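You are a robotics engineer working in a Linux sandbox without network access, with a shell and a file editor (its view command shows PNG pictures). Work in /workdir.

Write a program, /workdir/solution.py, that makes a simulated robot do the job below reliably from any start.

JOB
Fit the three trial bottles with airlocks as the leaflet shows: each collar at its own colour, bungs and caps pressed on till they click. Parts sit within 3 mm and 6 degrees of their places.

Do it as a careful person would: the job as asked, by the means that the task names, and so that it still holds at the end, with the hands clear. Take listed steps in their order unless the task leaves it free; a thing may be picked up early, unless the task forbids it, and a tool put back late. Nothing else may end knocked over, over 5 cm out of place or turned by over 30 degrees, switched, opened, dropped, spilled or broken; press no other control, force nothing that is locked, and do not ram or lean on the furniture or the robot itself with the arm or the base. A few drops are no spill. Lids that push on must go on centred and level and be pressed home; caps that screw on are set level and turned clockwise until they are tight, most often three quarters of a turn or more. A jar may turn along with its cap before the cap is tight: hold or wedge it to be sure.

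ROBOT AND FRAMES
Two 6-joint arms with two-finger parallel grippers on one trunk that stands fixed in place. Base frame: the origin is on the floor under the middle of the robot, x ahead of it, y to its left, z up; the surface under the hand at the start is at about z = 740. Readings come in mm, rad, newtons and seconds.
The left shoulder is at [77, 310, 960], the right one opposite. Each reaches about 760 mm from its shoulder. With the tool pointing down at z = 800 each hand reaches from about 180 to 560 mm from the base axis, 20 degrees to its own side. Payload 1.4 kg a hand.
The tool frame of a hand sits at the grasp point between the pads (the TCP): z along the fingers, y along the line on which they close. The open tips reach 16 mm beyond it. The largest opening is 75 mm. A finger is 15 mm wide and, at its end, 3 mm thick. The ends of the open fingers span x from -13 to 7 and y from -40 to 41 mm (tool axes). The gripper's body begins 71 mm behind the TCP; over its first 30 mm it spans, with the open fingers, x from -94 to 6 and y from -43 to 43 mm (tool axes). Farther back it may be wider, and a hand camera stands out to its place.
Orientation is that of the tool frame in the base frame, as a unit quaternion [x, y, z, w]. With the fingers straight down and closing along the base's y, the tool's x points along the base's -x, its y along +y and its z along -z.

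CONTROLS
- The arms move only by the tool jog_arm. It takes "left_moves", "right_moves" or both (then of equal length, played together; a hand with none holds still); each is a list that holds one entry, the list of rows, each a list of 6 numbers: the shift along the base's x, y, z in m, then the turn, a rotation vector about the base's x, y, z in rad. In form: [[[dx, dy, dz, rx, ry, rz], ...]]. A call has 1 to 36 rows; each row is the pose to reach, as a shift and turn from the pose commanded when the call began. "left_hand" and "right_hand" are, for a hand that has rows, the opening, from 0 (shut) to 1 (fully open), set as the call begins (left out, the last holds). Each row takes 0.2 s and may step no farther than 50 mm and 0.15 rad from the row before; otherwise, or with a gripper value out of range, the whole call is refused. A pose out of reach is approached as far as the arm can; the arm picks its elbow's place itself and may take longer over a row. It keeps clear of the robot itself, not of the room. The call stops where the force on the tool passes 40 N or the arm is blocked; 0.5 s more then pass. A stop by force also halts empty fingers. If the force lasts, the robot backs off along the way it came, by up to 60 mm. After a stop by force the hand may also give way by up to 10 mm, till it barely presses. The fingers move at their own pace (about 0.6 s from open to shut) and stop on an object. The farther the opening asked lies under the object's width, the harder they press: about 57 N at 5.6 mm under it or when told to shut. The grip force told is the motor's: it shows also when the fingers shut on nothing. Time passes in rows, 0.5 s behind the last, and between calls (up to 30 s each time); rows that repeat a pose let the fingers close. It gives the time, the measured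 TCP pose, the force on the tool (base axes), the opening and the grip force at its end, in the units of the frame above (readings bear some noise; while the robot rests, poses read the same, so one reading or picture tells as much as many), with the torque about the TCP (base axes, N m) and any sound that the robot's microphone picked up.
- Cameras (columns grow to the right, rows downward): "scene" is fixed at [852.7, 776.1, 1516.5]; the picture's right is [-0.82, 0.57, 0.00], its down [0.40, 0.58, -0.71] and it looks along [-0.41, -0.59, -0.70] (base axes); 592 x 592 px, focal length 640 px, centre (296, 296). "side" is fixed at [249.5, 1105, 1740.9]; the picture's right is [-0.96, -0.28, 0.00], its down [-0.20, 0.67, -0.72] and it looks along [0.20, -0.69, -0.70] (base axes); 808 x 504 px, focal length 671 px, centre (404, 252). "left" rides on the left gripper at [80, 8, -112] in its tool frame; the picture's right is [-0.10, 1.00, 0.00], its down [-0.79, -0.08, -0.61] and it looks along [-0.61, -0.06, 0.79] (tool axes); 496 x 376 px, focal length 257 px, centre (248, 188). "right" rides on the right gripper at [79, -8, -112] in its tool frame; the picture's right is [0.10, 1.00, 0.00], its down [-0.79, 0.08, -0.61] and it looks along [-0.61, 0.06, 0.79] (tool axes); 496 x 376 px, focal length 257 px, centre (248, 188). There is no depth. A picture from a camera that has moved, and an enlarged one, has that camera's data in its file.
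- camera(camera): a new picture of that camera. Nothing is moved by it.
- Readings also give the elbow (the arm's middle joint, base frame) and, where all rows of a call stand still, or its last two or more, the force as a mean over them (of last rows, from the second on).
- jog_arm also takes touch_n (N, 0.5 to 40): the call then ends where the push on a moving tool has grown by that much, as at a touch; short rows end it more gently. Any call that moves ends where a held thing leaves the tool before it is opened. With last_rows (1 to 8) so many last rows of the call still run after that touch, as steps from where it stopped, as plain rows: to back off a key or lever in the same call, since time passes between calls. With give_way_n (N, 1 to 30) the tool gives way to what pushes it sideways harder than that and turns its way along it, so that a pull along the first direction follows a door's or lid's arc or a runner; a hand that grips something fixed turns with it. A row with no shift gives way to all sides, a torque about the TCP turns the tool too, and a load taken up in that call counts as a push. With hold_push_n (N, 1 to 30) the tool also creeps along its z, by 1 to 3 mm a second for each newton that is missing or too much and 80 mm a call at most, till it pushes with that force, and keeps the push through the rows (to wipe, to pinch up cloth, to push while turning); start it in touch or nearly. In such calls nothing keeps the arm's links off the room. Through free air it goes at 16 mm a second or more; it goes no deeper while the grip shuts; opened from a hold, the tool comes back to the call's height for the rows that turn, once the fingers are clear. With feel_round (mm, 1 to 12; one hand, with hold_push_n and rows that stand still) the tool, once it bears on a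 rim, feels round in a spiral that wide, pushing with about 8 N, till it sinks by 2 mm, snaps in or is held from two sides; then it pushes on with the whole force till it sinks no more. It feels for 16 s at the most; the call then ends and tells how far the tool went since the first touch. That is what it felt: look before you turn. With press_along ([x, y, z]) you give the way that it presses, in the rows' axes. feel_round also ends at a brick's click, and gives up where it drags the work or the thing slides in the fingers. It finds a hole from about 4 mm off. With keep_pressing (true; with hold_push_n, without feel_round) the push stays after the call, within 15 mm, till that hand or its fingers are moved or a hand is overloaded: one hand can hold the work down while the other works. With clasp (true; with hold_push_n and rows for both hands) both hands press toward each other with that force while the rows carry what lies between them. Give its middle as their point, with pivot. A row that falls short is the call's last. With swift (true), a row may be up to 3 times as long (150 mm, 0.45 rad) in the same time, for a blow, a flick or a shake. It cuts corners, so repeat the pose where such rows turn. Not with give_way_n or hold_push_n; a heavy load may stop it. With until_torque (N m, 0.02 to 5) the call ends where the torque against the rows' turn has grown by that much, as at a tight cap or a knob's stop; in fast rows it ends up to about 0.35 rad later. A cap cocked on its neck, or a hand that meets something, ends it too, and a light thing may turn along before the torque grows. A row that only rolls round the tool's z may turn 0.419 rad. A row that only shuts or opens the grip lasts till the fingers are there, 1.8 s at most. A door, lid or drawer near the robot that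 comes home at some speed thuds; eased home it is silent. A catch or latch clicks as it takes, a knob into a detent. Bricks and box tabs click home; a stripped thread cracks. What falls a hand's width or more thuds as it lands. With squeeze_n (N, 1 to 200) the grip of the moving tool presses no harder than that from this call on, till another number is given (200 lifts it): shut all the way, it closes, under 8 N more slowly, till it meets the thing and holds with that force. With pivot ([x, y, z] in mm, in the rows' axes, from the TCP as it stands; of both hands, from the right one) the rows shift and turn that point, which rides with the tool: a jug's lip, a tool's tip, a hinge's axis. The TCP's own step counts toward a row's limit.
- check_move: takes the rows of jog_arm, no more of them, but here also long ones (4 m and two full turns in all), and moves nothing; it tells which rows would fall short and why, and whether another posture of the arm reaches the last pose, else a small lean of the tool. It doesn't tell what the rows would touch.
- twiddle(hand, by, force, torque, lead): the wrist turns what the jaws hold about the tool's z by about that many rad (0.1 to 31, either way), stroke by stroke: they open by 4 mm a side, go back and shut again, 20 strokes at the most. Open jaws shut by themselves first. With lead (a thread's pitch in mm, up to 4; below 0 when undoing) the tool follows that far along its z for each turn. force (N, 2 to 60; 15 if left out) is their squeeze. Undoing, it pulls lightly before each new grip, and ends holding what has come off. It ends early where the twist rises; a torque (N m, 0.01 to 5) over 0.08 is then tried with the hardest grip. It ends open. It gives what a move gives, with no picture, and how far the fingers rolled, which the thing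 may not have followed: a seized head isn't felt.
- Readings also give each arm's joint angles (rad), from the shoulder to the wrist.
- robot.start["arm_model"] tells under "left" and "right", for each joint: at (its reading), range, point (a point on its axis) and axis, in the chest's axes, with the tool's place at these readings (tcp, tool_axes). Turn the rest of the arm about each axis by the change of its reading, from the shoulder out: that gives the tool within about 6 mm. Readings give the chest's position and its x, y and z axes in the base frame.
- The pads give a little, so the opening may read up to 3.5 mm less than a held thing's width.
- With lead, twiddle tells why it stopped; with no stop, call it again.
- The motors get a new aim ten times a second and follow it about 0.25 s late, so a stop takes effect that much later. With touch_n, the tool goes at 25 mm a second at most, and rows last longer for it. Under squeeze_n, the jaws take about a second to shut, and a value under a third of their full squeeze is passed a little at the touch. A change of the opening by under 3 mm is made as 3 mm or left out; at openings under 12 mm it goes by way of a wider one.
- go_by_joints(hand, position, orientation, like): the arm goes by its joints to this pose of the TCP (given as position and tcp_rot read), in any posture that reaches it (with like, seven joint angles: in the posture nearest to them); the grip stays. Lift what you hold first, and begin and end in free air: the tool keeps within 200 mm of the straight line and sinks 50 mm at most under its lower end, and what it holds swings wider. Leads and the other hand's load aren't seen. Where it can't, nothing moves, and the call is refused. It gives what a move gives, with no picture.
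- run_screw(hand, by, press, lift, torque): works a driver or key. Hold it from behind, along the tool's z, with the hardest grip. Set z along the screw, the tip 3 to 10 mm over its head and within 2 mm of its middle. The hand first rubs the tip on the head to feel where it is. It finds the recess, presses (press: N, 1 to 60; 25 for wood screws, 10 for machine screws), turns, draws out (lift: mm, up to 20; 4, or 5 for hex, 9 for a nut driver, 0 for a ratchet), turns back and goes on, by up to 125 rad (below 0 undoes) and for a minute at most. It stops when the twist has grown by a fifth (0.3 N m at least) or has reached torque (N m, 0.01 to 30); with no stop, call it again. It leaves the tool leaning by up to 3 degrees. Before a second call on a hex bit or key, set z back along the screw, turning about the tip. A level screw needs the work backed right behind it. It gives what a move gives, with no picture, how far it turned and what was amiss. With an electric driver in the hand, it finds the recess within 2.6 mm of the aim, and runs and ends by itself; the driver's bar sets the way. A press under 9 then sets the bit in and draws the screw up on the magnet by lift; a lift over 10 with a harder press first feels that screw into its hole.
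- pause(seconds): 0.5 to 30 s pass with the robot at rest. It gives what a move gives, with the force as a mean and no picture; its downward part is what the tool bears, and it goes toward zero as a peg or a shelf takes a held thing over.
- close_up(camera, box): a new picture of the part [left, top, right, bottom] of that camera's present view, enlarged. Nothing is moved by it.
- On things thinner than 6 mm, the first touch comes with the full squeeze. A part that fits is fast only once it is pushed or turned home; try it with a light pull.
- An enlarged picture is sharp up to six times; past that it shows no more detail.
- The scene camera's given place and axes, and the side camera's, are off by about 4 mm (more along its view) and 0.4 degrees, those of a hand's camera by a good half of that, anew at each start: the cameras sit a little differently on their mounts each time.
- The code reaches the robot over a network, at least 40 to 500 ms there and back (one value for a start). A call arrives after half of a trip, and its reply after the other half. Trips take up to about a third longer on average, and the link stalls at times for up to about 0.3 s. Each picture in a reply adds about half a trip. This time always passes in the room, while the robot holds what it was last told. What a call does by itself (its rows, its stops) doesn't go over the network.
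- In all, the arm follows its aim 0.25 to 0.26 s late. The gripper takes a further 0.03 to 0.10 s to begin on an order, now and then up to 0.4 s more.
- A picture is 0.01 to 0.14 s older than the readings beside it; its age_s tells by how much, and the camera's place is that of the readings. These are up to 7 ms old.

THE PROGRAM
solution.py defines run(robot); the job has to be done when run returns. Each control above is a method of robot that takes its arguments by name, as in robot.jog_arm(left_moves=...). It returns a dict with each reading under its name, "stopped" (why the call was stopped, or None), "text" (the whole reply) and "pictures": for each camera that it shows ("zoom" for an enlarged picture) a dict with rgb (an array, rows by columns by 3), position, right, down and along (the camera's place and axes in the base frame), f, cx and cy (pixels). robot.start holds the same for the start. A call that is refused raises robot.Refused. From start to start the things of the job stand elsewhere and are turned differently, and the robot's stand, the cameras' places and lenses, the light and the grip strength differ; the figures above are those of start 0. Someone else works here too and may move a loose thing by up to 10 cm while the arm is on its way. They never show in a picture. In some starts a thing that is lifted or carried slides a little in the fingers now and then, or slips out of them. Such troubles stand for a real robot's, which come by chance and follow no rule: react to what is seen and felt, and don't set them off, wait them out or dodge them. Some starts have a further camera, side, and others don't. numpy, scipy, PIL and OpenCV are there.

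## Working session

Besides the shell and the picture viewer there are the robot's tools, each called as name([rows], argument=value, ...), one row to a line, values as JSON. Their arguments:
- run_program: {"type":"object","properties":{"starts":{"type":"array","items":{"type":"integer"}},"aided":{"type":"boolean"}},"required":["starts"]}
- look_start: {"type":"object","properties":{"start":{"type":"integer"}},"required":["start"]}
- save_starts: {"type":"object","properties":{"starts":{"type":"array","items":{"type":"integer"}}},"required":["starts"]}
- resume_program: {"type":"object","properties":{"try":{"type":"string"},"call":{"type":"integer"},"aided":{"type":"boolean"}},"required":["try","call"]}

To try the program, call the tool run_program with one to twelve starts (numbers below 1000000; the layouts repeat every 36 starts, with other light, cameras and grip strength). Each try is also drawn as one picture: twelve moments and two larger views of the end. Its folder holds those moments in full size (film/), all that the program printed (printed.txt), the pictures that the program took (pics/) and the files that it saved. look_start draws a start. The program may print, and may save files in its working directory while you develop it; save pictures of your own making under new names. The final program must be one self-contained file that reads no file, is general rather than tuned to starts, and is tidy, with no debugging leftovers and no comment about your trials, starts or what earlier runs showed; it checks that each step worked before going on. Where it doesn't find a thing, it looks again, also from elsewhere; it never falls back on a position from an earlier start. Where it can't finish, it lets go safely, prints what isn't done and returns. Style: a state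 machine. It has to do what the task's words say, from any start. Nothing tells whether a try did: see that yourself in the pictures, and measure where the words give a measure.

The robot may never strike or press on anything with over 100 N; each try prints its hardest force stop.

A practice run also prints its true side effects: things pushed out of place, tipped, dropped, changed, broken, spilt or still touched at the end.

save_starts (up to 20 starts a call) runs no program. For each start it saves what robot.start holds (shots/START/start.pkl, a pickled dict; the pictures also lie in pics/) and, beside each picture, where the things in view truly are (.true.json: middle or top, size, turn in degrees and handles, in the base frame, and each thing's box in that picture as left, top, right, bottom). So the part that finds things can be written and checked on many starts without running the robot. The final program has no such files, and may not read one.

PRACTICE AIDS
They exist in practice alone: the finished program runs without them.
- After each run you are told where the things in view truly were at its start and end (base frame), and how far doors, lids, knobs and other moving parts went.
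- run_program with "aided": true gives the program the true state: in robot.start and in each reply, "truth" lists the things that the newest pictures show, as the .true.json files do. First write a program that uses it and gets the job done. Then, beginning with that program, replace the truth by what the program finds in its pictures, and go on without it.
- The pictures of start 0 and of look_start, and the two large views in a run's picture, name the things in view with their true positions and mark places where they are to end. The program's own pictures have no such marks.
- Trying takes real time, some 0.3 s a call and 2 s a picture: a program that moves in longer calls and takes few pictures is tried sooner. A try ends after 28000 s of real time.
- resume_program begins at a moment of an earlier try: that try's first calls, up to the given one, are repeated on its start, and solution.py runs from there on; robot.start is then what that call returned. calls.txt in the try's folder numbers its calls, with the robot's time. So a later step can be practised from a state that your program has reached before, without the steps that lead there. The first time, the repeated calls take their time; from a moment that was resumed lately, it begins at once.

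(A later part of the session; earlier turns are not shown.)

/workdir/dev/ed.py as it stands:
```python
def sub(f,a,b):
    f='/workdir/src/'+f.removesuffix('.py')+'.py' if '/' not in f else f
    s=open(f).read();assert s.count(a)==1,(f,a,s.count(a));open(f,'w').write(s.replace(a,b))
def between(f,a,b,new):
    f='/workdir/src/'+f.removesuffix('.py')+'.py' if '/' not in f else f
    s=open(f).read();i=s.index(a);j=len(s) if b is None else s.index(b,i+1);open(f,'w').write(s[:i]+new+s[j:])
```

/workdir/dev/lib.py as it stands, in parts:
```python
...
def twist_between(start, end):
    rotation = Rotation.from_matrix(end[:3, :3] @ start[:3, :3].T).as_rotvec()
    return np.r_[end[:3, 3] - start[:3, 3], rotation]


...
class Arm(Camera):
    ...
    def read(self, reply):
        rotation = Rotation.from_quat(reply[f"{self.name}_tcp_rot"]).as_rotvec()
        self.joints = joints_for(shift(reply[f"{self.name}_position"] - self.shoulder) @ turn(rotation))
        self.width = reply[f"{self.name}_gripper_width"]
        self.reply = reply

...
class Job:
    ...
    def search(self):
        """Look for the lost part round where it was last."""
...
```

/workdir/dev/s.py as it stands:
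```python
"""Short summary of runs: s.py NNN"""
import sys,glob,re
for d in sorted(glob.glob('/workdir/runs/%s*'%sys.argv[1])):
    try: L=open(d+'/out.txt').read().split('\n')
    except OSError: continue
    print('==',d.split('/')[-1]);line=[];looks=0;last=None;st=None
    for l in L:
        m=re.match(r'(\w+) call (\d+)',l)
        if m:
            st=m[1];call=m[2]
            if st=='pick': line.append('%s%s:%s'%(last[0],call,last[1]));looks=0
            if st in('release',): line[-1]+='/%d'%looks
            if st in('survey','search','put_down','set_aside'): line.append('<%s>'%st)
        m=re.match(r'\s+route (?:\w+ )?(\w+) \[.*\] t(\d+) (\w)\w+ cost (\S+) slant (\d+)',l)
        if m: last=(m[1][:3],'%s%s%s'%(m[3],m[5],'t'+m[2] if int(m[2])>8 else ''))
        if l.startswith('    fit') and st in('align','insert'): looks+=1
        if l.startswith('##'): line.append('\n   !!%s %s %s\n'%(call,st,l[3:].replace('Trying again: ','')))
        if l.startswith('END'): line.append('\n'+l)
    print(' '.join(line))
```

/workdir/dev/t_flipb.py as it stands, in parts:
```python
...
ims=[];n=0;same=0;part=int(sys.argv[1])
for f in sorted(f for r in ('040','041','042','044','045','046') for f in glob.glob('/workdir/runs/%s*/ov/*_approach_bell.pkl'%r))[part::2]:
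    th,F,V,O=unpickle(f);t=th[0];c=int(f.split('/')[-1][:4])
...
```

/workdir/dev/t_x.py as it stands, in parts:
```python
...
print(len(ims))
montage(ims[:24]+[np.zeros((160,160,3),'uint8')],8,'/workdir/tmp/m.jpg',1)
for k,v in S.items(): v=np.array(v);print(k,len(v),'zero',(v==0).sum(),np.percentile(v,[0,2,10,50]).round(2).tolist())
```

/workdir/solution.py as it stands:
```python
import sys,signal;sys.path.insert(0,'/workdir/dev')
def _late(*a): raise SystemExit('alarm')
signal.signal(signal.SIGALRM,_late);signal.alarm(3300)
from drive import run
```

run_program(starts=[102,104,106,76,77,82], aided=true)

```text
start 102: the program ran to its end; ended at 1204 s after 728 calls; force stops 0; side effects: none; picture: runs/049_start102/film.png
truly, at the start (base frame, mm): trial bottle stand middle [427.0, 286.0, 755.0], turned 150.0 degrees; amber bottle middle [589.0, 730.0, 765.0], turned -36.0 degrees; red collar middle [403.0, 545.0, 755.0], turned -90.0 degrees; airlock body middle [490.0, -143.0, 771.0], turned -115.0 degrees; airlock bell middle [423.0, -142.0, 753.0], turned 36.0 degrees; amber bottle middle [562.0, 525.0, 790.0], turned 119.0 degrees; yellow collar middle [403.0, 465.0, 755.0], turned -90.0 degrees; airlock body middle [407.0, -33.0, 765.0], turned 88.0 degrees; airlock bell middle [568.0, 20.0, 753.0], turned 146.0 degrees; amber bottle middle [488.0, 463.0, 800.0], turned -90.0 degrees; green collar middle [454.0, 628.0, 755.0], turned -158.0 degrees; airlock body middle [288.0, -82.0, 781.0], turned 180.0 degrees; airlock bell middle [519.0, -22.0, 763.0], turned -34.0 degrees; bung middle [310.0, 660.0, 762.0], turned -37.0 degrees; airlock cap middle [360.0, -1.0, 755.0], turned -25.0 degrees; bung middle [307.0, 601.0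, 762.0], turned 81.0 degrees
truly, at the end (base frame, mm): trial bottle stand middle [427.0, 286.0, 755.0], turned 150.0 degrees; amber bottle middle [352.0, 325.0, 800.0], turned -120.0 degrees; red collar middle [500.0, 239.0, 835.0], turned -119.0 degrees; airlock body middle [425.0, 282.0, 872.0], turned -39.0 degrees; airlock bell middle [425.0, 283.0, 882.0], turned 80.0 degrees; amber bottle middle [499.0, 240.0, 800.0], turned 89.0 degrees; yellow collar middle [426.0, 281.0, 835.0], turned -29.0 degrees; airlock body middle [499.0, 240.0, 872.0], turned -82.0 degrees; airlock bell middle [498.0, 240.0, 882.0], turned 176.0 degrees; amber bottle middle [425.0, 282.0, 800.0], turned -120.0 degrees; green collar middle [352.0, 324.0, 835.0], turned 66.0 degrees; airlock body middle [352.0, 325.0, 872.0], turned -121.0 degrees; airlock bell middle [351.0, 325.0, 882.0], turned -34.0 degrees; bung middle [352.0, 325.0, 850.0], turned -82.0 degrees; airlock cap middle [352.0, 325.0, 901.0], turned 19.0 degrees; bung middle [425.0, 282.0, 850.0], turned 37.0 degrees

start 104: the program ran to its end; ended at 1330 s after 769 calls; force stops 0; side effects: none; picture: runs/049_start104/film.png
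truly, at the start (base frame, mm): trial bottle stand middle [513.0, 154.0, 755.0], turned -166.0 degrees; amber bottle middle [648.0, 510.0, 790.0], turned 136.0 degrees; red collar middle [507.0, 383.0, 755.0], turned -83.0 degrees; airlock body middle [507.0, -240.0, 765.0], turned 86.0 degrees; airlock bell middle [333.0, -103.0, 753.0], turned -66.0 degrees; amber bottle middle [627.0, 420.0, 800.0], turned 46.0 degrees; yellow collar middle [517.0, 303.0, 755.0], turned -83.0 degrees; airlock body middle [398.0, -38.0, 771.0], turned -3.0 degrees; airlock bell middle [349.0, -149.0, 753.0], turned 70.0 degrees; amber bottle middle [714.0, 312.0, 765.0], turned 111.0 degrees; green collar middle [490.0, 470.0, 755.0], turned -44.0 degrees; airlock body middle [666.0, -123.0, 771.0], turned -147.0 degrees; airlock bell middle [506.0, -74.0, 763.0], turned 177.0 degrees; bung middle [384.0, 446.0, 762.0], turned 126.0 degrees; airlock cap middle [428.0, -95.0, 755.0], turned -90.0 degrees; bung middle [402.0, 365.0, 762.0], turned -155.0 degrees
truly, at the end (base frame, mm): trial bottle stand middle [514.0, 154.0, 755.0], turned -166.0 degrees; amber bottle middle [434.0, 128.0, 800.0], turned 90.0 degrees; red collar middle [596.0, 170.0, 835.0], turned -114.0 degrees; airlock body middle [596.0, 170.0, 872.0], turned -83.0 degrees; airlock bell middle [435.0, 128.0, 882.0], turned -34.0 degrees; amber bottle middle [516.0, 150.0, 800.0], turned 16.0 degrees; yellow collar middle [516.0, 151.0, 835.0], turned -93.0 degrees; airlock body middle [434.0, 128.0, 872.0], turned 11.0 degrees; airlock bell middle [514.0, 150.0, 882.0], turned 113.0 degrees; amber bottle middle [596.0, 170.0, 800.0], turned 120.0 degrees; green collar middle [435.0, 128.0, 835.0],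 turned 16.0 degrees; airlock body middle [515.0, 150.0, 872.0], turned -120.0 degrees; airlock bell middle [596.0, 170.0, 882.0], turned -166.0 degrees; bung middle [434.0, 128.0, 850.0], turned 65.0 degrees; airlock cap middle [596.0, 170.0, 901.0], turned -46.0 degrees; bung middle [596.0, 170.0, 850.0], turned 175.0 degrees

start 106: the program ran to its end; ended at 1430 s after 760 calls; force stops 0; side effects: none; picture: runs/049_start106/film.png
truly, at the start (base frame, mm): trial bottle stand middle [431.0, 209.0, 755.0], turned -128.0 degrees; amber bottle middle [585.0, 617.0, 765.0], turned 95.0 degrees; red collar middle [402.0, 502.0, 755.0], turned -84.0 degrees; airlock body middle [581.0, -70.0, 781.0], turned 1.0 degrees; airlock bell middle [621.0, 30.0, 753.0], turned -3.0 degrees; amber bottle middle [564.0, 497.0, 790.0], turned -74.0 degrees; yellow collar middle [409.0, 422.0, 755.0], turned -84.0 degrees; airlock body middle [632.0, -30.0, 771.0], turned 84.0 degrees; airlock bell middle [303.0, 43.0, 753.0], turned 171.0 degrees; amber bottle middle [629.0, 422.0, 765.0], turned -88.0 degrees; green collar middle [394.0, 581.0, 755.0], turned -84.0 degrees; airlock body middle [590.0, -153.0, 771.0], turned 147.0 degrees; airlock bell middle [625.0, -77.0, 753.0], turned -21.0 degrees; bung middle [298.0, 605.0, 762.0], turned -120.0 degrees; airlock cap middle [421.0, -2.0, 755.0], turned -32.0 degrees; bung middle [302.0, 483.0, 762.0], turned 3.0 degrees
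truly, at the end (base frame, mm): trial bottle stand middle [431.0, 209.0, 755.0], turned -128.0 degrees; amber bottle middle [435.0, 206.0, 800.0], turned 114.0 degrees; red collar middle [488.0, 272.0, 835.0], turned -78.0 degrees; airlock body middle [435.0, 206.0, 872.0], turned 16.0 degrees; airlock bell middle [434.0, 206.0, 882.0], turned 19.0 degrees; amber bottle middle [381.0, 141.0, 800.0], turned -114.0 degrees; yellow collar middle [435.0, 206.0, 835.0], turned -18.0 degrees; airlock body middle [487.0, 272.0, 872.0], turned 104.0 degrees; airlock bell middle [380.0, 142.0, 882.0], turned -168.0 degrees; amber bottle middle [487.0, 271.0, 800.0], turned -45.0 degrees; green collar middle [382.0, 141.0, 835.0], turned -94.0 degrees; airlock body middle [381.0, 141.0, 872.0], turned -178.0 degrees; airlock bell middle [487.0, 272.0, 882.0], turned 29.0 degrees; bung middle [435.0, 206.0, 850.0], turned 164.0 degrees; airlock cap middle [381.0, 141.0, 901.0], turned -12.0 degrees; bung middle [487.0, 271.0, 850.0], turned -53.0 degrees

start 76: the program ran to its end; ended at 1174 s after 695 calls; force stops 0; side effects: none; picture: runs/049_start76/film.png
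truly, at the start (base frame, mm): trial bottle stand middle [359.0, 217.0, 755.0], turned -36.0 degrees; amber bottle middle [571.0, 526.0, 790.0], turned 164.0 degrees; red collar middle [403.0, 495.0, 755.0], turned -90.0 degrees; airlock body middle [261.0, 61.0, 771.0], turned -100.0 degrees; airlock bell middle [379.0, -36.0, 763.0], turned 2.0 degrees; amber bottle middle [488.0, 495.0, 800.0], turned -90.0 degrees; yellow collar middle [388.0, 379.0, 755.0], turned -48.0 degrees; airlock body middle [446.0, -149.0, 781.0], turned 76.0 degrees; airlock bell middle [390.0, 35.0, 763.0], turned 0.0 degrees; amber bottle middle [511.0, 391.0, 800.0], turned 5.0 degrees; green collar middle [387.0, 608.0, 755.0], turned 32.0 degrees; airlock body middle [491.0, 129.0, 755.0], turned 174.0 degrees; airlock bell middle [573.0, -156.0, 753.0], turned -169.0 degrees; bung middle [318.0, 608.0, 762.0], turned -136.0 degrees; airlock cap middle [332.0, -5.0, 755.0], turned -89.0 degrees; bung middle [302.0, 468.0, 762.0], turned -67.0 degrees
truly, at the end (base frame, mm): trial bottle stand middle [359.0, 217.0, 755.0], turned -36.0 degrees; amber bottle middle [362.0, 220.0, 800.0], turned 127.0 degrees; red collar middle [295.0, 269.0, 835.0], turned -141.0 degrees; airlock body middle [294.0, 270.0, 872.0], turned -46.0 degrees; airlock bell middle [295.0, 270.0, 882.0], turned 38.0 degrees; amber bottle middle [430.0, 172.0, 800.0], turned -142.0 degrees; yellow collar middle [363.0, 221.0, 835.0], turned -86.0 degrees; airlock body middle [430.0, 172.0, 872.0], turned 84.0 degrees; airlock bell middle [362.0, 221.0, 882.0], turned 25.0 degrees; amber bottle middle [294.0, 270.0, 800.0], turned -18.0 degrees; green collar middle [429.0, 171.0, 835.0], turned 130.0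 degrees; airlock body middle [362.0, 220.0, 872.0], turned 82.0 degrees; airlock bell middle [429.0, 171.0, 882.0], turned -131.0 degrees; bung middle [362.0, 220.0, 850.0], turned 157.0 degrees; airlock cap middle [362.0, 220.0, 901.0], turned -66.0 degrees; bung middle [294.0, 270.0, 850.0], turned -102.0 degrees

start 77: the program ran to its end; ended at 1510 s after 732 calls; force stops 0; side effects: none; picture: runs/049_start77/film.png
truly, at the start (base frame, mm): trial bottle stand middle [433.0, 77.0, 755.0], turned 155.0 degrees; amber bottle middle [542.0, 435.0, 800.0], turned 176.0 degrees; red collar middle [445.0, 335.0, 755.0], turned 84.0 degrees; airlock body middle [471.0, -311.0, 781.0], turned 120.0 degrees; airlock bell middle [600.0, -324.0, 753.0], turned 78.0 degrees; amber bottle middle [549.0, 350.0, 800.0], turned -157.0 degrees; yellow collar middle [453.0, 274.0, 755.0], turned -85.0 degrees; airlock body middle [452.0, -95.0, 771.0], turned 75.0 degrees; airlock bell middle [305.0, -205.0, 753.0], turned 104.0 degrees; amber bottle middle [526.0, 262.0, 800.0], turned 111.0 degrees; green collar middle [394.0, 453.0, 755.0], turned -22.0 degrees; airlock body middle [368.0, -343.0, 771.0], turned 4.0 degrees; airlock bell middle [624.0, -129.0, 753.0], turned 99.0 degrees; bung middle [323.0, 410.0, 762.0], turned -166.0 degrees; airlock cap middle [343.0, -112.0, 753.0], turned -165.0 degrees; bung middle [338.0, 331.0, 762.0], turned -59.0 degrees
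truly, at the end (base frame, mm): trial bottle stand middle [433.0, 77.0, 755.0], turned 155.0 degrees; amber bottle middle [506.0, 37.0, 800.0], turned 120.0 degrees; red collar middle [507.0, 37.0, 835.0], turned 57.0 degrees; airlock body middle [431.0, 73.0, 872.0], turned 169.0 degrees; airlock bell middle [430.0, 73.0, 882.0], turned 127.0 degrees; amber bottle middle [356.0, 108.0, 800.0], turned 162.0 degrees; yellow collar middle [430.0, 74.0, 835.0], turned 159.0 degrees; airlock body middle [356.0, 108.0, 872.0], turned 79.0 degrees; airlock bell middle [355.0, 109.0, 882.0], turned 129.0 degrees; amber bottle middle [431.0, 73.0, 800.0], turned 70.0 degrees; green collar middle [357.0, 108.0, 835.0], turned -112.0 degrees; airlock body middle [506.0, 36.0, 872.0], turned 69.0 degrees; airlock bell middle [507.0, 37.0, 882.0], turned 135.0 degrees; bung middle [506.0, 37.0, 850.0], turned 109.0 degrees; airlock cap middle [356.0, 108.0, 901.0], turned -171.0 degrees; bung middle [431.0, 73.0, 850.0], turned -96.0 degrees

start 82: the program ran to its end; ended at 1622 s after 829 calls; force stops 0; side effects: none; picture: runs/049_start82/film.png
truly, at the start (base frame, mm): trial bottle stand middle [492.0, 185.0, 755.0], turned 38.0 degrees; amber bottle middle [571.0, 593.0, 800.0], turned -8.0 degrees; red collar middle [503.0, 495.0, 755.0], turned -90.0 degrees; airlock body middle [498.0, -194.0, 771.0], turned 156.0 degrees; airlock bell middle [353.0, -63.0, 753.0], turned 50.0 degrees; amber bottle middle [566.0, 479.0, 800.0], turned -179.0 degrees; yellow collar middle [503.0, 415.0, 755.0], turned -90.0 degrees; airlock body middle [487.0, -35.0, 781.0], turned 61.0 degrees; airlock bell middle [669.0, -107.0, 753.0], turned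 80.0 degrees; amber bottle middle [588.0, 413.0, 800.0], turned -90.0 degrees; green collar middle [503.0, 575.0, 755.0], turned -90.0 degrees; airlock body middle [662.0, -188.0, 771.0], turned 119.0 degrees; airlock bell middle [445.0, 12.0, 763.0], turned -24.0 degrees; bung middle [349.0, 531.0, 752.0], turned -133.0 degrees; airlock cap middle [361.0, 16.0, 751.0], turned 147.0 degrees; bung middle [447.0, 471.0, 762.0], turned 175.0 degrees
truly, at the end (base frame, mm): trial bottle stand middle [492.0, 185.0, 755.0], turned 38.0 degrees; amber bottle middle [423.0, 136.0, 800.0], turned -59.0 degrees; red collar middle [423.0, 136.0, 835.0], turned -112.0 degrees; airlock body middle [423.0, 136.0, 872.0], turned -168.0 degrees; airlock bell middle [491.0, 188.0, 882.0], turned 84.0 degrees; amber bottle middle [555.0, 239.0, 800.0], turned 160.0 degrees; yellow collar middle [492.0, 189.0, 835.0], turned -21.0 degrees; airlock body middle [491.0, 188.0, 872.0], turned 84.0 degrees; airlock bell middle [556.0, 238.0, 882.0], turned 101.0 degrees; amber bottle middle [491.0, 188.0, 800.0], turned -81.0 degrees; green collar middle [556.0, 239.0, 835.0], turned -126.0 degrees; airlock body middle [555.0, 239.0, 872.0], turned 30.0 degrees; airlock bell middle [423.0, 136.0, 882.0], turned 0.0 degrees; bung middle [423.0, 136.0, 850.0], turned -71.0 degrees; airlock cap middle [423.0, 136.0, 901.0], turned -104.0 degrees; bung middle [491.0, 188.0, 850.0], turned 140.0 degrees
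Trying again: the bung is not where it was.
```

```bash
cd /workdir/dev; python3 s.py 049 | grep -c '!!'; cat build.py; python3 build.py x; cd ..; wc solution.py; awk 'length>120{print FILENAME": "FNR": "length}' solution.py; python3 - <<'X'
import ast,re,collections
s=open('/workdir/solution.py').read();t=ast.parse(s)
words=collections.Counter(re.findall(r'\w+',s))
for n in ast.walk(t):
    if isinstance(n,(ast.FunctionDef,ast.ClassDef)) and words[n.name]<2: print('unused def',n.name)
    if isinstance(n,ast.Name) and isinstance(n.ctx,ast.Store) and words[n.id]<2: print('unused name',n.id)
    if isinstance(n,ast.Attribute) and isinstance(n.ctx,ast.Store) and words[n.attr]<2: print('unused attr',n.attr)
    if isinstance(n,ast.FunctionDef):
        loads={x.id for x in ast.walk(n) if isinstance(x,ast.Name) and isinstance(x.ctx,ast.Load)}
        for x in ast.walk(n):
            if isinstance(x,ast.Name) and isinstance(x.ctx,ast.Store) and x.id not in loads and x.id!='_': print('local unused',n.name,x.id)
        for a in n.args.args:
            if a.arg not in loads and a.arg!='self': print('arg unused',n.name,a.arg)
    if isinstance(n,(ast.Import,ast.ImportFrom)):
        for a in n.names:
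            if words[(a.asname or a.name)]<2: print('import',a.name)
print([l for l in s.split('\n') if re.search(r'\bwhile\b.*:$|open\(|print\(|truth|start \d',l)])
X
sed -n 1,335p src/10_geometry.py | grep -n "^def \|^class \|    def " | wc -l
```

```text
1
import glob,sys
def source(): return '\n\n'.join(open(f).read().rstrip('\n')+'\n' for f in sorted(glob.glob('/workdir/src/[0-9]*.py')))
def load():
    s=source();open('/workdir/dev/lib.py','w').write(s)
if __name__=='__main__':
    load()
    if len(sys.argv)>1: open('/workdir/solution.py','w').write(source())
  2642  16620 134563 solution.py
arg unused edges eye
unused def __getitem__
['    while len(chosen) < count and scores.max() > least:', '                weight @ twist_between(truth, self.corrected(told, scaled * self.spread) @ relative)', '                for told, relative, truth, weight in self.sightings])', '        while len(chosen) < count and room.max() > least:', '                while way[-1] != 1:', '            print(f"Trying again: {trouble}.")', '                print(f"The {arm.name} arm could not be parked: {trouble}.")', '            print(f"Not done: the {kind} at the {colour} label.")', '            print(f"Not known to be home: the {kind} at the {colour} label.")']
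54
```

```bash
cd /workdir/dev; cat > e.py <<'X'
from ed import *
sub('40_robot','twist_between(truth, self','twist_between(pinned, self')
sub('40_robot','for told, relative, truth, weight','for told, relative, pinned, weight')
X
python3 e.py; python3 build.py x; cd ..; cp solution.py tmp/v50.py; rm -rf tmp/src50; cp -r src tmp/src50; python3 -c "import solution; print('ok')"; rm -rf runs/0[0-2]*/pics runs/03*/pics; df -h . | tail -1
```

```text
ok
/dev/vda        252G   56G   27G  68% /
```

run_program(starts=[2000,2001,2002,2003,2004,2005], aided=false)

```text
start 2000: the program ran to its end; ended at 1337 s after 706 calls; force stops 0; side effects: none; picture: runs/050_start2000/film.png
truly, at the start (base frame, mm): trial bottle stand middle [375.0, 130.0, 755.0], turned 167.0 degrees; amber bottle middle [536.0, 495.0, 800.0], turned 23.0 degrees; red collar middle [415.0, 401.0, 755.0], turned -91.0 degrees; airlock body middle [543.0, -38.0, 771.0], turned -156.0 degrees; airlock bell middle [582.0, -161.0, 753.0], turned -49.0 degrees; amber bottle middle [510.0, 404.0, 800.0], turned -138.0 degrees; yellow collar middle [388.0, 277.0, 754.0], turned -78.0 degrees; airlock body middle [260.0, -295.0, 771.0], turned 28.0 degrees; airlock bell middle [404.0, -243.0, 763.0], turned -2.0 degrees; amber bottle middle [510.0, 288.0, 800.0], turned 114.0 degrees; green collar middle [363.0, 500.0, 755.0], turned 169.0 degrees; airlock body middle [485.0, -37.0, 771.0], turned -98.0 degrees; airlock bell middle [330.0, -77.0, 763.0], turned 115.0 degrees; bung middle [240.0, 509.0, 752.0], turned -94.0 degrees; airlock cap middle [254.0, -129.0, 745.0], turned 129.0 degrees; bung middle [269.0, 409.0, 752.0], turned 54.0 degrees
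truly, at the end (base frame, mm): trial bottle stand middle [375.0, 130.0, 755.0], turned 167.0 degrees; amber bottle middle [292.0, 147.0, 800.0], turned 9.0 degrees; red collar middle [458.0, 108.0, 835.0], turned -29.0 degrees; airlock body middle [292.0, 147.0, 872.0], turned -125.0 degrees; airlock bell middle [455.0, 108.0, 882.0], turned -18.0 degrees; amber bottle middle [456.0, 107.0, 800.0], turned 179.0 degrees; yellow collar middle [373.0, 126.0, 835.0], turned -27.0 degrees; airlock body middle [374.0, 127.0, 872.0], turned -1.0 degrees; airlock bell middle [292.0, 146.0, 882.0], turned 45.0 degrees; amber bottle middle [374.0, 127.0, 800.0], turned 85.0 degrees; green collar middle [291.0, 146.0, 835.0], turned 35.0 degrees; airlock body middle [456.0, 108.0, 872.0], turned -80.0 degrees; airlock bell middle [375.0, 127.0, 882.0], turned 146.0 degrees; bung middle [292.0, 147.0, 850.0], turned -151.0 degrees; airlock cap middle [292.0, 147.0, 901.0], turned -170.0 degrees; bung middle [374.0, 127.0, 850.0], turned -95.0 degrees

start 2001: the program ran to its end; ended at 1506 s after 723 calls; force stops 0; side effects: none; picture: runs/050_start2001/film.png
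truly, at the start (base frame, mm): trial bottle stand middle [519.0, 103.0, 755.0], turned 27.0 degrees; amber bottle middle [646.0, 487.0, 790.0], turned 109.0 degrees; red collar middle [490.0, 381.0, 755.0], turned 135.0 degrees; airlock body middle [707.0, -268.0, 755.0], turned 85.0 degrees; airlock bell middle [432.0, -198.0, 763.0], turned -23.0 degrees; amber bottle middle [560.0, 376.0, 800.0], turned -96.0 degrees; yellow collar middle [455.0, 273.0, 755.0], turned 18.0 degrees; airlock body middle [535.0, -239.0, 781.0], turned 164.0 degrees; airlock bell middle [540.0, -190.0, 763.0], turned -75.0 degrees; amber bottle middle [667.0, 376.0, 790.0], turned 78.0 degrees; green collar middle [483.0, 464.0, 755.0], turned -96.0 degrees; airlock body middle [626.0, -102.0, 781.0], turned 121.0 degrees; airlock bell middle [661.0, -201.0, 753.0], turned 92.0 degrees; bung middle [378.0, 534.0, 754.0], turned 95.0 degrees; airlock cap middle [379.0, -82.0, 754.0], turned 47.0 degrees; bung middle [415.0, 401.0, 762.0], turned 139.0 degrees
truly, at the end (base frame, mm): trial bottle stand middle [519.0, 103.0, 755.0], turned 27.0 degrees; amber bottle middle [593.0, 145.0, 800.0], turned 74.0 degrees; red collar middle [443.0, 69.0, 835.0], turned 85.0 degrees; airlock body middle [593.0, 144.0, 872.0], turned 37.0 degrees; airlock bell middle [441.0, 68.0, 882.0], turned 3.0 degrees; amber bottle middle [442.0, 68.0, 800.0], turned -145.0 degrees; yellow collar middle [518.0, 106.0, 835.0], turned 0.0 degrees; airlock body middle [518.0, 106.0, 872.0], turned -171.0 degrees; airlock bell middle [593.0, 144.0, 882.0], turned -41.0 degrees; amber bottle middle [518.0, 106.0, 800.0], turned 14.0 degrees; green collar middle [593.0, 145.0, 835.0], turned -148.0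 degrees; airlock body middle [442.0, 69.0, 872.0], turned 148.0 degrees; airlock bell middle [518.0, 105.0, 882.0], turned 137.0 degrees; bung middle [593.0, 145.0, 850.0], turned -26.0 degrees; airlock cap middle [442.0, 69.0, 901.0], turned 163.0 degrees; bung middle [442.0, 68.0, 850.0], turned 90.0 degrees

start 2002: the program ran to its end; ended at 1545 s after 841 calls; force stops 0; side effects: none; picture: runs/050_start2002/film.png
truly, at the start (base frame, mm): trial bottle stand middle [522.0, 112.0, 755.0], turned 13.0 degrees; amber bottle middle [550.0, 505.0, 800.0], turned -2.0 degrees; red collar middle [506.0, 392.0, 755.0], turned -93.0 degrees; airlock body middle [654.0, -287.0, 771.0], turned -177.0 degrees; airlock bell middle [576.0, -178.0, 763.0], turned -46.0 degrees; amber bottle middle [591.0, 388.0, 800.0], turned -93.0 degrees; yellow collar middle [482.0, 302.0, 755.0], turned -105.0 degrees; airlock body middle [406.0, -242.0, 771.0], turned -19.0 degrees; airlock bell middle [346.0, -202.0, 753.0], turned -141.0 degrees; amber bottle middle [624.0, 279.0, 800.0], turned 80.0 degrees; green collar middle [463.0, 523.0, 752.0], turned -169.0 degrees; airlock body middle [561.0, -232.0, 781.0], turned -45.0 degrees; airlock bell middle [463.0, -268.0, 753.0], turned -134.0 degrees; bung middle [335.0, 419.0, 752.0], turned -148.0 degrees; airlock cap middle [411.0, -51.0, 753.0], turned -1.0 degrees; bung middle [427.0, 397.0, 762.0], turned -93.0 degrees
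truly, at the end (base frame, mm): trial bottle stand middle [522.0, 112.0, 755.0], turned 13.0 degrees; amber bottle middle [521.0, 115.0, 800.0], turned -34.0 degrees; red collar middle [439.0, 96.0, 835.0], turned -124.0 degrees; airlock body middle [439.0, 96.0, 872.0], turned -135.0 degrees; airlock bell middle [521.0, 115.0, 882.0], turned -18.0 degrees; amber bottle middle [439.0, 96.0, 800.0], turned -142.0 degrees; yellow collar middle [521.0, 116.0, 835.0], turned -122.0 degrees; airlock body middle [604.0, 135.0, 872.0], turned -88.0 degrees; airlock bell middle [439.0, 96.0, 882.0], turned -114.0 degrees; amber bottle middle [604.0, 135.0, 800.0], turned 75.0 degrees; green collar middle [604.0, 134.0, 835.0], turned 111.0 degrees; airlock body middle [521.0, 115.0, 872.0], turned -34.0 degrees; airlock bell middle [604.0, 135.0, 882.0], turned -95.0 degrees; bung middle [521.0, 115.0, 850.0], turned 147.0 degrees; airlock cap middle [439.0, 96.0, 901.0], turned 1.0 degrees; bung middle [439.0, 96.0, 850.0], turned -140.0 degrees
Trying again: the bung is not where it was.
Trying again: the body would not go in.
Trying again: the body is not where it was.
Trying again: the bell sits badly in the grip.

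start 2003: the program ran to its end; ended at 1595 s after 733 calls; force stops 0; side effects: none; picture: runs/050_start2003/film.png
truly, at the start (base frame, mm): trial bottle stand middle [448.0, 159.0, 755.0], turned -18.0 degrees; amber bottle middle [517.0, 556.0, 800.0], turned -10.0 degrees; red collar middle [452.0, 459.0, 755.0], turned 30.0 degrees; airlock body middle [597.0, -90.0, 771.0], turned 35.0 degrees; airlock bell middle [307.0, -85.0, 753.0], turned -166.0 degrees; amber bottle middle [534.0, 463.0, 800.0], turned 103.0 degrees; yellow collar middle [453.0, 365.0, 755.0], turned -90.0 degrees; airlock body middle [491.0, -34.0, 781.0], turned -151.0 degrees; airlock bell middle [607.0, -26.0, 753.0], turned 35.0 degrees; amber bottle middle [574.0, 381.0, 800.0], turned -67.0 degrees; green collar middle [453.0, 525.0, 755.0], turned -90.0 degrees; airlock body middle [599.0, -225.0, 771.0], turned -43.0 degrees; airlock bell middle [311.0, -203.0, 750.0], turned 85.0 degrees; bung middle [305.0, 571.0, 752.0], turned 117.0 degrees; airlock cap middle [429.0, -43.0, 755.0], turned -114.0 degrees; bung middle [288.0, 480.0, 752.0], turned -54.0 degrees
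truly, at the end (base frame, mm): trial bottle stand middle [448.0, 159.0, 755.0], turned -18.0 degrees; amber bottle middle [528.0, 136.0, 800.0], turned -57.0 degrees; red collar middle [368.0, 189.0, 835.0], turned -3.0 degrees; airlock body middle [368.0, 189.0, 872.0], turned 77.0 degrees; airlock bell middle [367.0, 189.0, 882.0], turned -125.0 degrees; amber bottle middle [449.0, 164.0, 800.0], turned 71.0 degrees; yellow collar middle [449.0, 164.0, 835.0], turned -33.0 degrees; airlock body middle [528.0, 136.0, 872.0], turned -155.0 degrees; airlock bell middle [527.0, 136.0, 882.0], turned 34.0 degrees; amber bottle middle [368.0, 189.0, 800.0], turned -100.0 degrees; green collar middle [529.0, 135.0, 835.0], turned -138.0 degrees; airlock body middle [448.0, 164.0, 872.0], turned -3.0 degrees; airlock bell middle [448.0, 164.0, 882.0], turned -119.0 degrees; bung middle [449.0, 164.0, 850.0], turned 55.0 degrees; airlock cap middle [368.0, 189.0, 901.0], turned -86.0 degrees; bung middle [528.0, 136.0, 850.0], turned -156.0 degrees

start 2004: the program ran to its end; ended at 1329 s after 746 calls; force stops 0; side effects: none; picture: runs/050_start2004/film.png
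truly, at the start (base frame, mm): trial bottle stand middle [404.0, 201.0, 755.0], turned -168.0 degrees; amber bottle middle [682.0, 540.0, 766.0], turned 93.0 degrees; red collar middle [547.0, 468.0, 755.0], turned -20.0 degrees; airlock body middle [483.0, -243.0, 771.0], turned 45.0 degrees; airlock bell middle [624.0, -201.0, 753.0], turned -170.0 degrees; amber bottle middle [698.0, 434.0, 765.0], turned -85.0 degrees; yellow collar middle [506.0, 388.0, 755.0], turned 166.0 degrees; airlock body middle [286.0, -188.0, 771.0], turned -41.0 degrees; airlock bell middle [547.0, -260.0, 750.0], turned 175.0 degrees; amber bottle middle [591.0, 272.0, 766.0], turned 180.0 degrees; green collar middle [486.0, 539.0, 755.0], turned -88.0 degrees; airlock body middle [469.0, -212.0, 765.0], turned 98.0 degrees; airlock bell middle [418.0, -153.0, 763.0], turned -163.0 degrees; bung middle [366.0, 545.0, 762.0], turned 54.0 degrees; airlock cap middle [290.0, -21.0, 745.0], turned -69.0 degrees; bung middle [351.0, 451.0, 752.0], turned -121.0 degrees
truly, at the end (base frame, mm): trial bottle stand middle [404.0, 201.0, 755.0], turned -168.0 degrees; amber bottle middle [405.0, 198.0, 800.0], turned -112.0 degrees; red collar middle [488.0, 214.0, 835.0], turned -55.0 degrees; airlock body middle [322.0, 178.0, 872.0], turned 146.0 degrees; airlock bell middle [323.0, 179.0, 882.0], turned -130.0 degrees; amber bottle middle [487.0, 213.0, 800.0], turned 158.0 degrees; yellow collar middle [406.0, 198.0, 835.0], turned 130.0 degrees; airlock body middle [405.0, 197.0, 872.0], turned 37.0 degrees; airlock bell middle [487.0, 214.0, 882.0], turned -114.0 degrees; amber bottle middle [322.0, 179.0, 800.0], turned -139.0 degrees; green collar middle [322.0, 179.0,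 835.0], turned -77.0 degrees; airlock body middle [487.0, 213.0, 872.0], turned 126.0 degrees; airlock bell middle [405.0, 198.0, 882.0], turned -121.0 degrees; bung middle [322.0, 179.0, 850.0], turned -26.0 degrees; airlock cap middle [322.0, 178.0, 901.0], turned 152.0 degrees; bung middle [405.0, 198.0, 850.0], turned -140.0 degrees

start 2005: the program ran to its end; ended at 1653 s after 898 calls; force stops 0; side effects: none; picture: runs/050_start2005/film.png
truly, at the start (base frame, mm): trial bottle stand middle [528.0, 249.0, 755.0], turned -178.0 degrees; amber bottle middle [572.0, 554.0, 800.0], turned -94.0 degrees; red collar middle [525.0, 455.0, 755.0], turned -169.0 degrees; airlock body middle [444.0, -156.0, 781.0], turned 103.0 degrees; airlock bell middle [539.0, -173.0, 763.0], turned -56.0 degrees; amber bottle middle [665.0, 531.0, 790.0], turned 178.0 degrees; yellow collar middle [450.0, 436.0, 755.0], turned 84.0 degrees; airlock body middle [666.0, -99.0, 771.0], turned -15.0 degrees; airlock bell middle [651.0, -40.0, 753.0], turned 10.0 degrees; amber bottle middle [687.0, 377.0, 765.0], turned 90.0 degrees; green collar middle [487.0, 558.0, 755.0], turned -94.0 degrees; airlock body middle [659.0, 18.0, 756.0], turned 90.0 degrees; airlock bell middle [376.0, 55.0, 753.0], turned 100.0 degrees; bung middle [348.0, 565.0, 754.0], turned -52.0 degrees; airlock cap middle [343.0, -8.0, 745.0], turned 133.0 degrees; bung middle [411.0, 499.0, 762.0], turned -65.0 degrees
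truly, at the end (base frame, mm): trial bottle stand middle [528.0, 249.0, 755.0], turned -178.0 degrees; amber bottle middle [444.0, 242.0, 800.0], turned -139.0 degrees; red collar middle [612.0, 246.0, 835.0], turned 161.0 degrees; airlock body middle [444.0, 242.0, 872.0], turned 150.0 degrees; airlock bell middle [529.0, 246.0, 882.0], turned -52.0 degrees; amber bottle middle [613.0, 247.0, 800.0], turned 134.0 degrees; yellow collar middle [528.0, 244.0, 835.0], turned 56.0 degrees; airlock body middle [529.0, 245.0, 872.0], turned 0.0 degrees; airlock bell middle [612.0, 247.0, 882.0], turned 73.0 degrees; amber bottle middle [529.0, 245.0, 800.0], turned 59.0 degrees; green collar middle [445.0, 243.0, 835.0], turned -138.0 degrees; airlock body middle [613.0, 247.0, 872.0], turned -7.0 degrees; airlock bell middle [444.0, 242.0, 882.0], turned 133.0 degrees; bung middle [613.0, 247.0, 850.0], turned 65.0 degrees; airlock cap middle [444.0, 242.0, 901.0], turned 180.0 degrees; bung middle [529.0, 245.0, 850.0], turned -109.0 degrees
Trying again: the bottle slipped out of the grip.
Trying again: the bottle is not in the grip.
Trying again: the bottle slipped out of the grip.
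Trying again: the bung sits badly in the grip.
```

```bash
cd /workdir; cat > dev/end.py <<'X'
import sys,glob,cv2,numpy as np
ims=[]
for d in sorted(sum((glob.glob('/workdir/runs/%s*'%r) for r in sys.argv[1:]),[])):
    im=cv2.imread(sorted(glob.glob(d+'/film/*.png'))[-1]);h=cv2.cvtColor(im,cv2.COLOR_BGR2HSV)
    m=((h[...,0]>100)&(h[...,0]<118)&(h[...,1]>110)&(h[...,2]>70)).astype('uint8');m[:int(.2*len(m))]=0;m[:,int(.8*m.shape[1]):]=0
    ys,xs=np.nonzero(m);c=(float(np.median(xs)),float(np.median(ys))+im.shape[0]*.045);r=int(im.shape[0]*.26)
    k=cv2.resize(cv2.getRectSubPix(im,(r,int(r*.8)),c),(330,264),interpolation=cv2.INTER_CUBIC);cv2.putText(k,d.split('start')[1],(4,16),0,.55,(0,255,255),2);ims.append(k)
while len(ims)%3: ims.append(0*ims[0])
cv2.imwrite('/workdir/tmp/m.jpg',np.vstack([np.hstack(ims[i:i+3]) for i in range(0,len(ims),3)]),[1,90])
X
python3 dev/end.py 050
```

```text
(no output)
```

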